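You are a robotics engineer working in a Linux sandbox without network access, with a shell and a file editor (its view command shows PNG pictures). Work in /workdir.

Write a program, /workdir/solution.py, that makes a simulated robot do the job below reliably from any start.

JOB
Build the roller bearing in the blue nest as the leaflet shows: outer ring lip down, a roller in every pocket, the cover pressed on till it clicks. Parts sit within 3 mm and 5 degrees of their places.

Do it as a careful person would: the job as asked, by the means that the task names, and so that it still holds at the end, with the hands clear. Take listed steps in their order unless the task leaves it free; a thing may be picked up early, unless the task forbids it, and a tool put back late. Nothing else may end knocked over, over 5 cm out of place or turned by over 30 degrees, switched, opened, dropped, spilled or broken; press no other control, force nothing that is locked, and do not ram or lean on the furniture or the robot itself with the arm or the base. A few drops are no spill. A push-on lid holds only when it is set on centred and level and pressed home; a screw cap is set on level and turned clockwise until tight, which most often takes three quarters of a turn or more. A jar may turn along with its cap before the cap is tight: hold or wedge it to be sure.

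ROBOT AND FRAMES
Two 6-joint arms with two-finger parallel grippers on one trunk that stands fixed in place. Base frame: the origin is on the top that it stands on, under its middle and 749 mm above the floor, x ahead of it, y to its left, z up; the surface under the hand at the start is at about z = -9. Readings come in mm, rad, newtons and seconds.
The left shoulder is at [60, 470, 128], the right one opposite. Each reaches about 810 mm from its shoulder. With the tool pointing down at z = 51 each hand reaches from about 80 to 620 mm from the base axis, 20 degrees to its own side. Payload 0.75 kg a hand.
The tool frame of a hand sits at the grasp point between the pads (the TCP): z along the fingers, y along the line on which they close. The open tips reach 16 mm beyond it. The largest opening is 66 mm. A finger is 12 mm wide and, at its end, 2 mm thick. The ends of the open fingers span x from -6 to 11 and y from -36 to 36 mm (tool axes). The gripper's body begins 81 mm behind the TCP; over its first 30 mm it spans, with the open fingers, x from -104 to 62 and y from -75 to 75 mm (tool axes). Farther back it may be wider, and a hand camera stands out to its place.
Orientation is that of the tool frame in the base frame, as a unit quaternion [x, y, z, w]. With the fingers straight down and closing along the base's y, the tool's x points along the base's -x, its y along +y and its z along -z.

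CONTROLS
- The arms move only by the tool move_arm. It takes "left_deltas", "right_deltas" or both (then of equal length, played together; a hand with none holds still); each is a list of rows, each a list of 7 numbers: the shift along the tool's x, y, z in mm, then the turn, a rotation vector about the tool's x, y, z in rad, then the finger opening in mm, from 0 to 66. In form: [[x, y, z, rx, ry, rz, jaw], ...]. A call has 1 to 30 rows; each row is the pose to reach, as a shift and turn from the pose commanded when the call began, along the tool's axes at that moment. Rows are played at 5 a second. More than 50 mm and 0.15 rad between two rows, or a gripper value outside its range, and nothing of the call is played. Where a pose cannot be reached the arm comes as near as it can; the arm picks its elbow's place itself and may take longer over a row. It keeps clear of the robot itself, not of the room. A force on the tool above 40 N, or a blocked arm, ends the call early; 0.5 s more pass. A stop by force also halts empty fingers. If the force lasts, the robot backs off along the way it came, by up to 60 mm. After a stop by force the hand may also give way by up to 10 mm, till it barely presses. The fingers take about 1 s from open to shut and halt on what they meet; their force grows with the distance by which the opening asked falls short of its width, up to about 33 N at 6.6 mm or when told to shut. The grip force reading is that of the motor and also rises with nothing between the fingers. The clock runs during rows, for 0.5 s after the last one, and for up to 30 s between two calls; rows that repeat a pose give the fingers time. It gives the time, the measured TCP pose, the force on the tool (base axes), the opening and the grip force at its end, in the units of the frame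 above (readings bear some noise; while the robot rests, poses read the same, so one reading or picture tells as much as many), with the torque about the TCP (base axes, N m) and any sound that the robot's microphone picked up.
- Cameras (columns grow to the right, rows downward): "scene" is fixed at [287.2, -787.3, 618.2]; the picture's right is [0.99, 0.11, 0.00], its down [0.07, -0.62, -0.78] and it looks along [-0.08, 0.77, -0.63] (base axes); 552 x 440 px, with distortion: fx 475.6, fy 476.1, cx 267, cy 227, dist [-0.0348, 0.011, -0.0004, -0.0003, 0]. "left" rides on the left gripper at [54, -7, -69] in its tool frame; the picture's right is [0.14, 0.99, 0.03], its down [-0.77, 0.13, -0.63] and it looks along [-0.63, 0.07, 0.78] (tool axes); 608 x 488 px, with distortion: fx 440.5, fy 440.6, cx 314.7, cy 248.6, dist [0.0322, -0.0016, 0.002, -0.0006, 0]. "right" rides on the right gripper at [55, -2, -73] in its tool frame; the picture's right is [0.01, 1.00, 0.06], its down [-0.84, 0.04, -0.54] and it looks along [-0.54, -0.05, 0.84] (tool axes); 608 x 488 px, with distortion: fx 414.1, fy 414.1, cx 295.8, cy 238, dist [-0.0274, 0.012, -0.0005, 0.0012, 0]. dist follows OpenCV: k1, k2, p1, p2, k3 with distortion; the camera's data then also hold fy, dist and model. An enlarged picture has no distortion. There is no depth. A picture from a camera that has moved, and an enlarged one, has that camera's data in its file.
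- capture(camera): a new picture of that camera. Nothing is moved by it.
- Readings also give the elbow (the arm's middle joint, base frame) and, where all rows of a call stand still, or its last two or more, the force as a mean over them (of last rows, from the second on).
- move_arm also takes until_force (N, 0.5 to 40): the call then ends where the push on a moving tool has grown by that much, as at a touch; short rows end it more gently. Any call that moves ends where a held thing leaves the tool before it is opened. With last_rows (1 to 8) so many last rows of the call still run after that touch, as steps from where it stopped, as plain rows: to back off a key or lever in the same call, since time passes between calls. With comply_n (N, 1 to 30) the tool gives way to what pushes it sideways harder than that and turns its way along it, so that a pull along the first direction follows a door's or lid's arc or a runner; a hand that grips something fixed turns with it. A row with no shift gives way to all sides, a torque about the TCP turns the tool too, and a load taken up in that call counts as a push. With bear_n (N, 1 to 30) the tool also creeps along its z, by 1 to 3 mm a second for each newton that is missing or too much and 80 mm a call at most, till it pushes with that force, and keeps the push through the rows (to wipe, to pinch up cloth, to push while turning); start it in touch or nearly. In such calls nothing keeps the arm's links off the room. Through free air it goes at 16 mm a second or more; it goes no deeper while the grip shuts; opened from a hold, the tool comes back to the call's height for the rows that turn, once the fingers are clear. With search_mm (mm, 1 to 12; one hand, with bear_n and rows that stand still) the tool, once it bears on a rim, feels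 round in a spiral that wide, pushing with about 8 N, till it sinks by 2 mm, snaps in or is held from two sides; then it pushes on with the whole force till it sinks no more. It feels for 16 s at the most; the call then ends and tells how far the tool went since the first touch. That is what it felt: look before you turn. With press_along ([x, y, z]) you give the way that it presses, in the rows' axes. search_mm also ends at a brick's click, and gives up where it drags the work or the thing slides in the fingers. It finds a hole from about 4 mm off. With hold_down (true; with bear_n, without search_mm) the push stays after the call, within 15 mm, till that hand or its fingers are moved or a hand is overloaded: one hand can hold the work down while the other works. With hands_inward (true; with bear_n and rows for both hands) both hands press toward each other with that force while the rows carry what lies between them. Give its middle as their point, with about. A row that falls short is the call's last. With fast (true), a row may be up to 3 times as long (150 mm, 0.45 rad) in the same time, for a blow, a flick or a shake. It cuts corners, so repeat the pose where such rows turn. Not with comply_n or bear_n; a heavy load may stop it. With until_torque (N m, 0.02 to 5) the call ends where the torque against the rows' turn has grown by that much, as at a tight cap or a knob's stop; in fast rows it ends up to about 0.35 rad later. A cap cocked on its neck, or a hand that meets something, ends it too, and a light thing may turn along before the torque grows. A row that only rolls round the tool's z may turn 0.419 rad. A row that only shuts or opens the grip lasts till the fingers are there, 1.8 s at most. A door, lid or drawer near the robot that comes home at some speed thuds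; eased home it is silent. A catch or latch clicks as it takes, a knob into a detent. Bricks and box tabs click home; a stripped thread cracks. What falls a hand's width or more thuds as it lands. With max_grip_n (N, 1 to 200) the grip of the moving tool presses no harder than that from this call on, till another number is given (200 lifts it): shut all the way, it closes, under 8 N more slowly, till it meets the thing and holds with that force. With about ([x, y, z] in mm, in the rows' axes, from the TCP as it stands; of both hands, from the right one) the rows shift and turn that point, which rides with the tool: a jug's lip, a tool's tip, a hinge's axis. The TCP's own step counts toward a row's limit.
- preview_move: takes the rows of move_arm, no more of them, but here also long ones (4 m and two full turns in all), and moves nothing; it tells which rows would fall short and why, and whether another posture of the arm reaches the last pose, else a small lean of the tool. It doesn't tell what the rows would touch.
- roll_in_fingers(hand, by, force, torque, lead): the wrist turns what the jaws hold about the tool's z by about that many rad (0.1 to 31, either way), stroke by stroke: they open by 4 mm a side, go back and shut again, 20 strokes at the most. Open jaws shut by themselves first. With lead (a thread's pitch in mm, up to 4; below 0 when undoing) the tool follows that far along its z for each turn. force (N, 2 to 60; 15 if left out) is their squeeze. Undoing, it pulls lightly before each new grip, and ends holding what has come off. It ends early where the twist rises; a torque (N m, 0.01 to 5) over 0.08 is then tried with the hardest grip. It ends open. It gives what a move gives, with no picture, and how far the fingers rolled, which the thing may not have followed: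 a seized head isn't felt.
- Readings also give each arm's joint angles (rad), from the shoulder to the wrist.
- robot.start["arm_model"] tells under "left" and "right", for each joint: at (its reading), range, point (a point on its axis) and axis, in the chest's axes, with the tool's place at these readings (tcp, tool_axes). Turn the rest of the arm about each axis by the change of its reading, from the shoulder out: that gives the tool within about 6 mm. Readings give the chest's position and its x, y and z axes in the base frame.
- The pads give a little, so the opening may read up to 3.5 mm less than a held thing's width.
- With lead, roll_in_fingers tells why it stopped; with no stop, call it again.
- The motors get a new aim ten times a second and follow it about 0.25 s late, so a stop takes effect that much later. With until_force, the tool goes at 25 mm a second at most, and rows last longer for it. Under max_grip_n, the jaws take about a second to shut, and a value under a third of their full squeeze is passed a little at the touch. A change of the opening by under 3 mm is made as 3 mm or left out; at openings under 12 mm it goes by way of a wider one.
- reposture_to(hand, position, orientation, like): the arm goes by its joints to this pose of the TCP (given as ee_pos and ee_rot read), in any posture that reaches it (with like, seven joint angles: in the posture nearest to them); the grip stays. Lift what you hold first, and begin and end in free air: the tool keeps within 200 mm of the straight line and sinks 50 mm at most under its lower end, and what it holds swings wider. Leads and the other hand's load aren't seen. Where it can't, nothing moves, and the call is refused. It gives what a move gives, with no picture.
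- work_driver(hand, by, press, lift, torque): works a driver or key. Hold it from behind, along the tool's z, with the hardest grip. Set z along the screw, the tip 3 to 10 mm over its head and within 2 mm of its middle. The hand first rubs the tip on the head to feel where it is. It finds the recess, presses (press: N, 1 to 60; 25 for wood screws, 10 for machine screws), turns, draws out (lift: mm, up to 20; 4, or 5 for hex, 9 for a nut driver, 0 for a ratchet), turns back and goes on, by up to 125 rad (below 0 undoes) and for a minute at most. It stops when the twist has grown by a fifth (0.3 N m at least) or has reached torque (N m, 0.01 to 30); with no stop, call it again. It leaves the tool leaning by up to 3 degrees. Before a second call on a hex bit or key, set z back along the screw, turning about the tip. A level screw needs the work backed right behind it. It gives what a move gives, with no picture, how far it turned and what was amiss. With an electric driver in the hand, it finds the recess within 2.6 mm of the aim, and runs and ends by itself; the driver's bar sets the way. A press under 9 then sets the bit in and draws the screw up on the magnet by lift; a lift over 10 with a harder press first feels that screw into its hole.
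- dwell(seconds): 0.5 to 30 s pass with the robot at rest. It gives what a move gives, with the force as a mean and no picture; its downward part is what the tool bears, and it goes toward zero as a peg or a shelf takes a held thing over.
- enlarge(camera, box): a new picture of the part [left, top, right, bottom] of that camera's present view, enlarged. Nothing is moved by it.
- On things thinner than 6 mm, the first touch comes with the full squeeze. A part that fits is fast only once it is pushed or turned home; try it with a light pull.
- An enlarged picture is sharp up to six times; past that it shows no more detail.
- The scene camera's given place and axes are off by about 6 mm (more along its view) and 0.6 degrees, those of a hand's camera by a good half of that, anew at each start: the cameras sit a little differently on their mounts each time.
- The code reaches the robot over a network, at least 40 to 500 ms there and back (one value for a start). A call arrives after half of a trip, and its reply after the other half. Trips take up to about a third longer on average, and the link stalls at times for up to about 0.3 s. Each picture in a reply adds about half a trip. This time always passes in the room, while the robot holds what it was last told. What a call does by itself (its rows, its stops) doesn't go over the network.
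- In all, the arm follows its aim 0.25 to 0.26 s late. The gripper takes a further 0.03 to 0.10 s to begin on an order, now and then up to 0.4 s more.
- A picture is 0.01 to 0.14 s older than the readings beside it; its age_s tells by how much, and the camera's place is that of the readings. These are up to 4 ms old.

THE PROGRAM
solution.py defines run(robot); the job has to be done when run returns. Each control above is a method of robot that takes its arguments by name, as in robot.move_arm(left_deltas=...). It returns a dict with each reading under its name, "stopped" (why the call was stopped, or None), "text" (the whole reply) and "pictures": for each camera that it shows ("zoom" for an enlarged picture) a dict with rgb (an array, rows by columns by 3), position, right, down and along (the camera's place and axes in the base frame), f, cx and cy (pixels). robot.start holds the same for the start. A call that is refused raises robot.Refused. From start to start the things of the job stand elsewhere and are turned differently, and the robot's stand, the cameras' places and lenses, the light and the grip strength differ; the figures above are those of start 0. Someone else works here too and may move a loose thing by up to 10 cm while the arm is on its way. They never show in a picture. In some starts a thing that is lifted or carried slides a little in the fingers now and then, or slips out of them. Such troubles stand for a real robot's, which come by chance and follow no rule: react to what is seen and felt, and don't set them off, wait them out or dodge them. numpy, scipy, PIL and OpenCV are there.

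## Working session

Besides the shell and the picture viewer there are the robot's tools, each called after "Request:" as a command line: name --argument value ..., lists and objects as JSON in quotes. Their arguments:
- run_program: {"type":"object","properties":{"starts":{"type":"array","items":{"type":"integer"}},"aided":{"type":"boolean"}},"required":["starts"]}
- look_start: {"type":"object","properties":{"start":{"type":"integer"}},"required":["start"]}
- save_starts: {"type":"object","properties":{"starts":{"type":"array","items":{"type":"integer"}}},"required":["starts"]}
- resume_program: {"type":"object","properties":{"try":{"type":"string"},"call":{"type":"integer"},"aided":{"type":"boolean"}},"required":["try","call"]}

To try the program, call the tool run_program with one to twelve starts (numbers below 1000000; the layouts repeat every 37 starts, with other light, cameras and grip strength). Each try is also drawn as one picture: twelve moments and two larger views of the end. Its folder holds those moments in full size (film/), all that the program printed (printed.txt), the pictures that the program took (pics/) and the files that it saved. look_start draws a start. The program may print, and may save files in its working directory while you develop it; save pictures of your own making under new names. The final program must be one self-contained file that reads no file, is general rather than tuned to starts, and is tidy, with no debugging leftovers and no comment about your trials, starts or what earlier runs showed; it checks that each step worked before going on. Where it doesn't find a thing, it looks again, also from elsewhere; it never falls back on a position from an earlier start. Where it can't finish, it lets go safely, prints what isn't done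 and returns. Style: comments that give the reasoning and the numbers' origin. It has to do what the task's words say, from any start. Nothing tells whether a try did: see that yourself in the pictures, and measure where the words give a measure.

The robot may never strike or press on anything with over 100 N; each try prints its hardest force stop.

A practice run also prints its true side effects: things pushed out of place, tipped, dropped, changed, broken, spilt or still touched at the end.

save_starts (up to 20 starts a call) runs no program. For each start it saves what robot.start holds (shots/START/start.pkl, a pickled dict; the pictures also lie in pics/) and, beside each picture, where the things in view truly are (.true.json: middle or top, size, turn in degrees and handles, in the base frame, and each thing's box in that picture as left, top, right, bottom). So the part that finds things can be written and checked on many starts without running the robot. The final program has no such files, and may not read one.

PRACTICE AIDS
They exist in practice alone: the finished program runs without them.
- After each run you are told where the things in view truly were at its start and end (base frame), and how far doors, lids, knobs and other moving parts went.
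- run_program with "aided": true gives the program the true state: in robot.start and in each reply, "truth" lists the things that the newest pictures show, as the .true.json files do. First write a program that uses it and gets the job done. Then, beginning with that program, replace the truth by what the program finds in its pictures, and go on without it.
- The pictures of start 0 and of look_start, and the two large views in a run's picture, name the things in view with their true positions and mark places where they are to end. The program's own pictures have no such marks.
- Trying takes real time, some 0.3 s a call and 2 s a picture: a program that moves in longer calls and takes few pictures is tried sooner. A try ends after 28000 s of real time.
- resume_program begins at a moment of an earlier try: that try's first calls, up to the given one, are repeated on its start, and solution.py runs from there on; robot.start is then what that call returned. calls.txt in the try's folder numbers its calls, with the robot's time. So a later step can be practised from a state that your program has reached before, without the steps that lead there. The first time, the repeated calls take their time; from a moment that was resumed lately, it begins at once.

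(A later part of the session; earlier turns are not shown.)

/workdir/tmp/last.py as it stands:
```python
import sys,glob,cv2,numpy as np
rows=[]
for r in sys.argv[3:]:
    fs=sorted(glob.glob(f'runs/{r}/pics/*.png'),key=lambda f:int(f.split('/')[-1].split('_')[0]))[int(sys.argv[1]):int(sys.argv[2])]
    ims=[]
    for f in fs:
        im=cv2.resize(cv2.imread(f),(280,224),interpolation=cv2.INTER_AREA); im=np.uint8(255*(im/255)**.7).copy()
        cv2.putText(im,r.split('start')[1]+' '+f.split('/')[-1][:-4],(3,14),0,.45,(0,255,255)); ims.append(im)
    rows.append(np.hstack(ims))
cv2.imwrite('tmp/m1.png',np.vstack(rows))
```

View /workdir/tmp/m1.png

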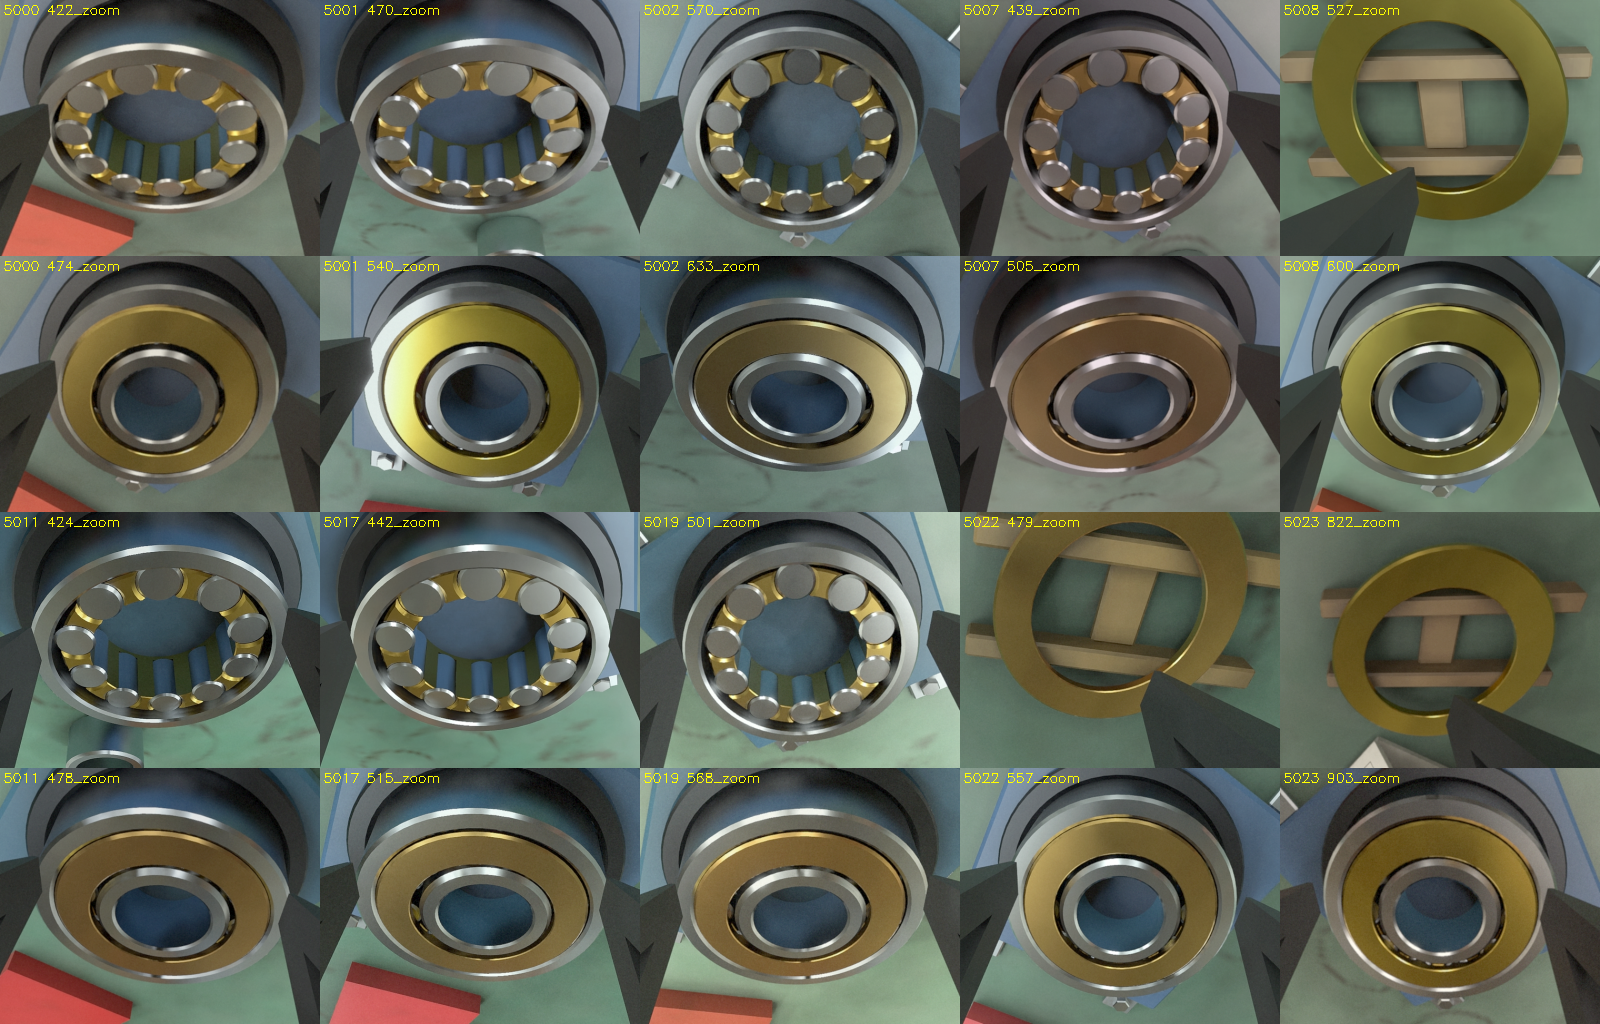

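View /workdir/tmp/m2.png

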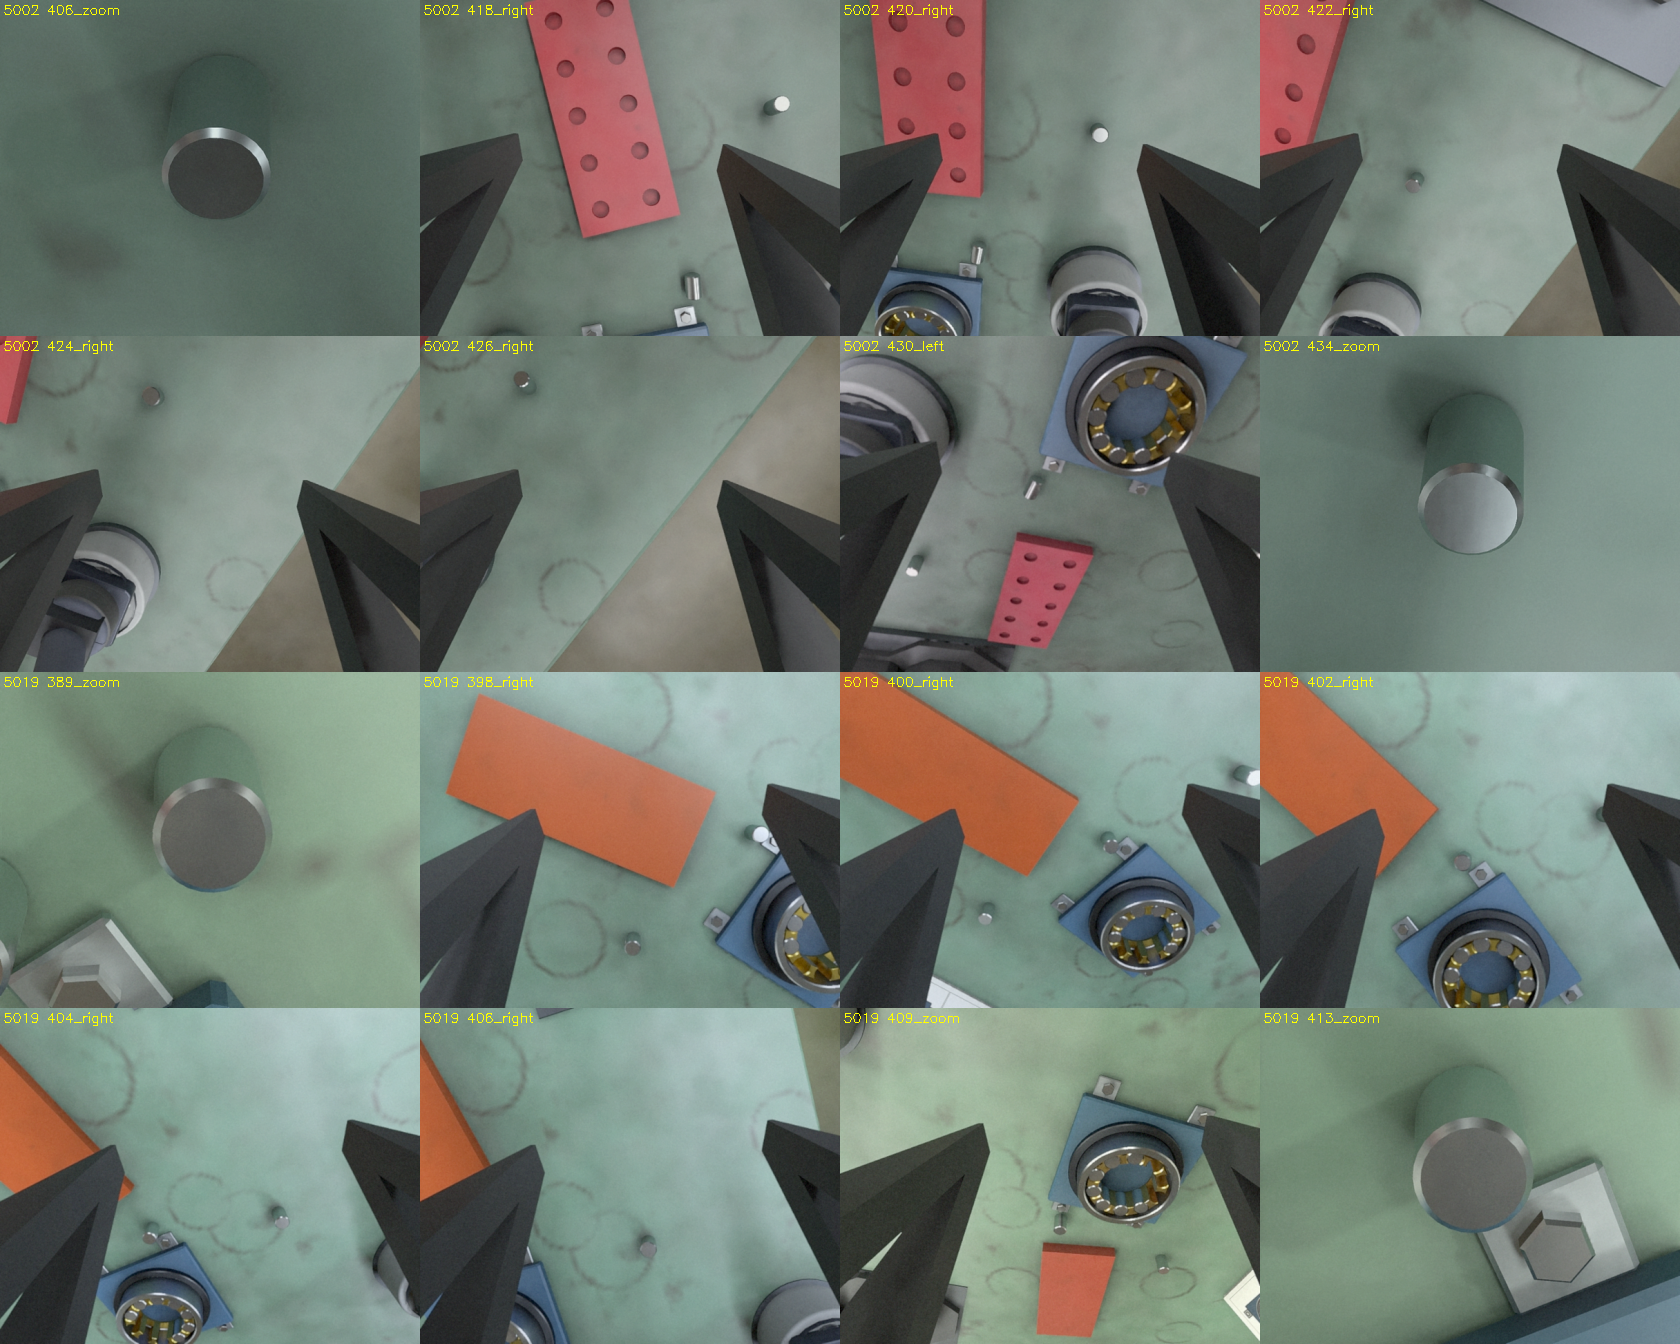

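```bash
cd /workdir && python3 tmp/last.py -10 -6 047_start5022; md5sum solution.py; cp -r src tmp/src_v9; cp solution.py tmp/solution_v9.py; grep -nE 'DBG|note\(|open\(|pickle|truth|traceback' solution.py; awk 'length>120' solution.py | wc -l; python3 -m pyflakes solution.py 2>&1 | head -3; grep -n '^import\|^from\|print(' solution.py; sed -n '/def fit_in/,/def clicked/p' solution.py
```

```text
cfdc9ea6146ebfeb319670ab226ff898  solution.py
0
python3.13: No module named pyflakes
13:from collections import namedtuple
14:from functools import cached_property
15:from itertools import product
17:import cv2
18:import numpy as np
19:from scipy import ndimage
20:from scipy.spatial import cKDTree
21:from scipy.spatial.transform import Rotation
1666:                print(f"A step failed: {trouble}.")
1691:                print("While withdrawing:", other)
1694:        print(f"Stopped because {trouble}. Not done: {', '.join(undone + ['the click'] * (not self.clicked))}.")
1701:        print("The bearing is built.")
    def fit_in(self, shape):
        """One step toward having another part of this kind in the bearing."""
        bench, seats = self.bench, self.bench.free_seats(shape)
        if not seats:
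            return
        if shape in (OUTER, CAGE):
            # A roller in the nest is easily missed from afar, and would end up under these.
            self.look_round(grid_round(bench.nest[:3, 3], 85), 3)
        part = (bench.strays() or [self.find(shape)])[0]
        if part.shape is LYING and shape is ROLLER:
            upright = plan_upright(bench, self.arms, part)
            if upright.cost < 20:
                return self.set_aside(part, upright)
        if part.shape is not shape or (shape.bore and part in bench.strays()):
            return self.set_aside(part, plan_aside(bench, self.arms, part))
        if self.jammed or min(apart(part.place, bench.seat_pose(seat)[:3, 3]) for seat in seats) > 2:
            move = plan(bench, self.arms, part, grips_of(shape), [(0, turned(bench.seat_pose(seat))) for seat in seats])
            self.jammed = False
            self.take(part, move)
            self.set_in(inverse(bench.nest) @ move.goal)
        else:
            bench.parts.remove(part)
        part.seat = min(seats, key=lambda seat: apart(part.place, bench.seat_pose(seat)[:3, 3]))
        for presses_left in (3, 2, 1, 0):
            if self.inspect(part):
                return
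            if presses_left:
                self.press(part, ((6, 3), (8, 4), (10, 5), (14, 3), (20, 3), (24, 0)))
        self.jammed = True
        raise Trouble(f"the {shape.name} does not sit right")

    @property
    def clicked(self):
```

View /workdir/tmp/m1.png

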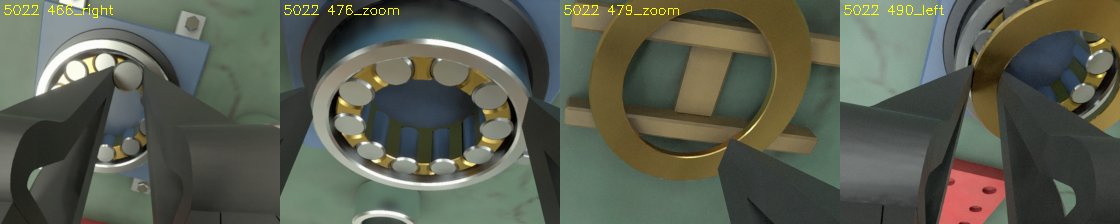

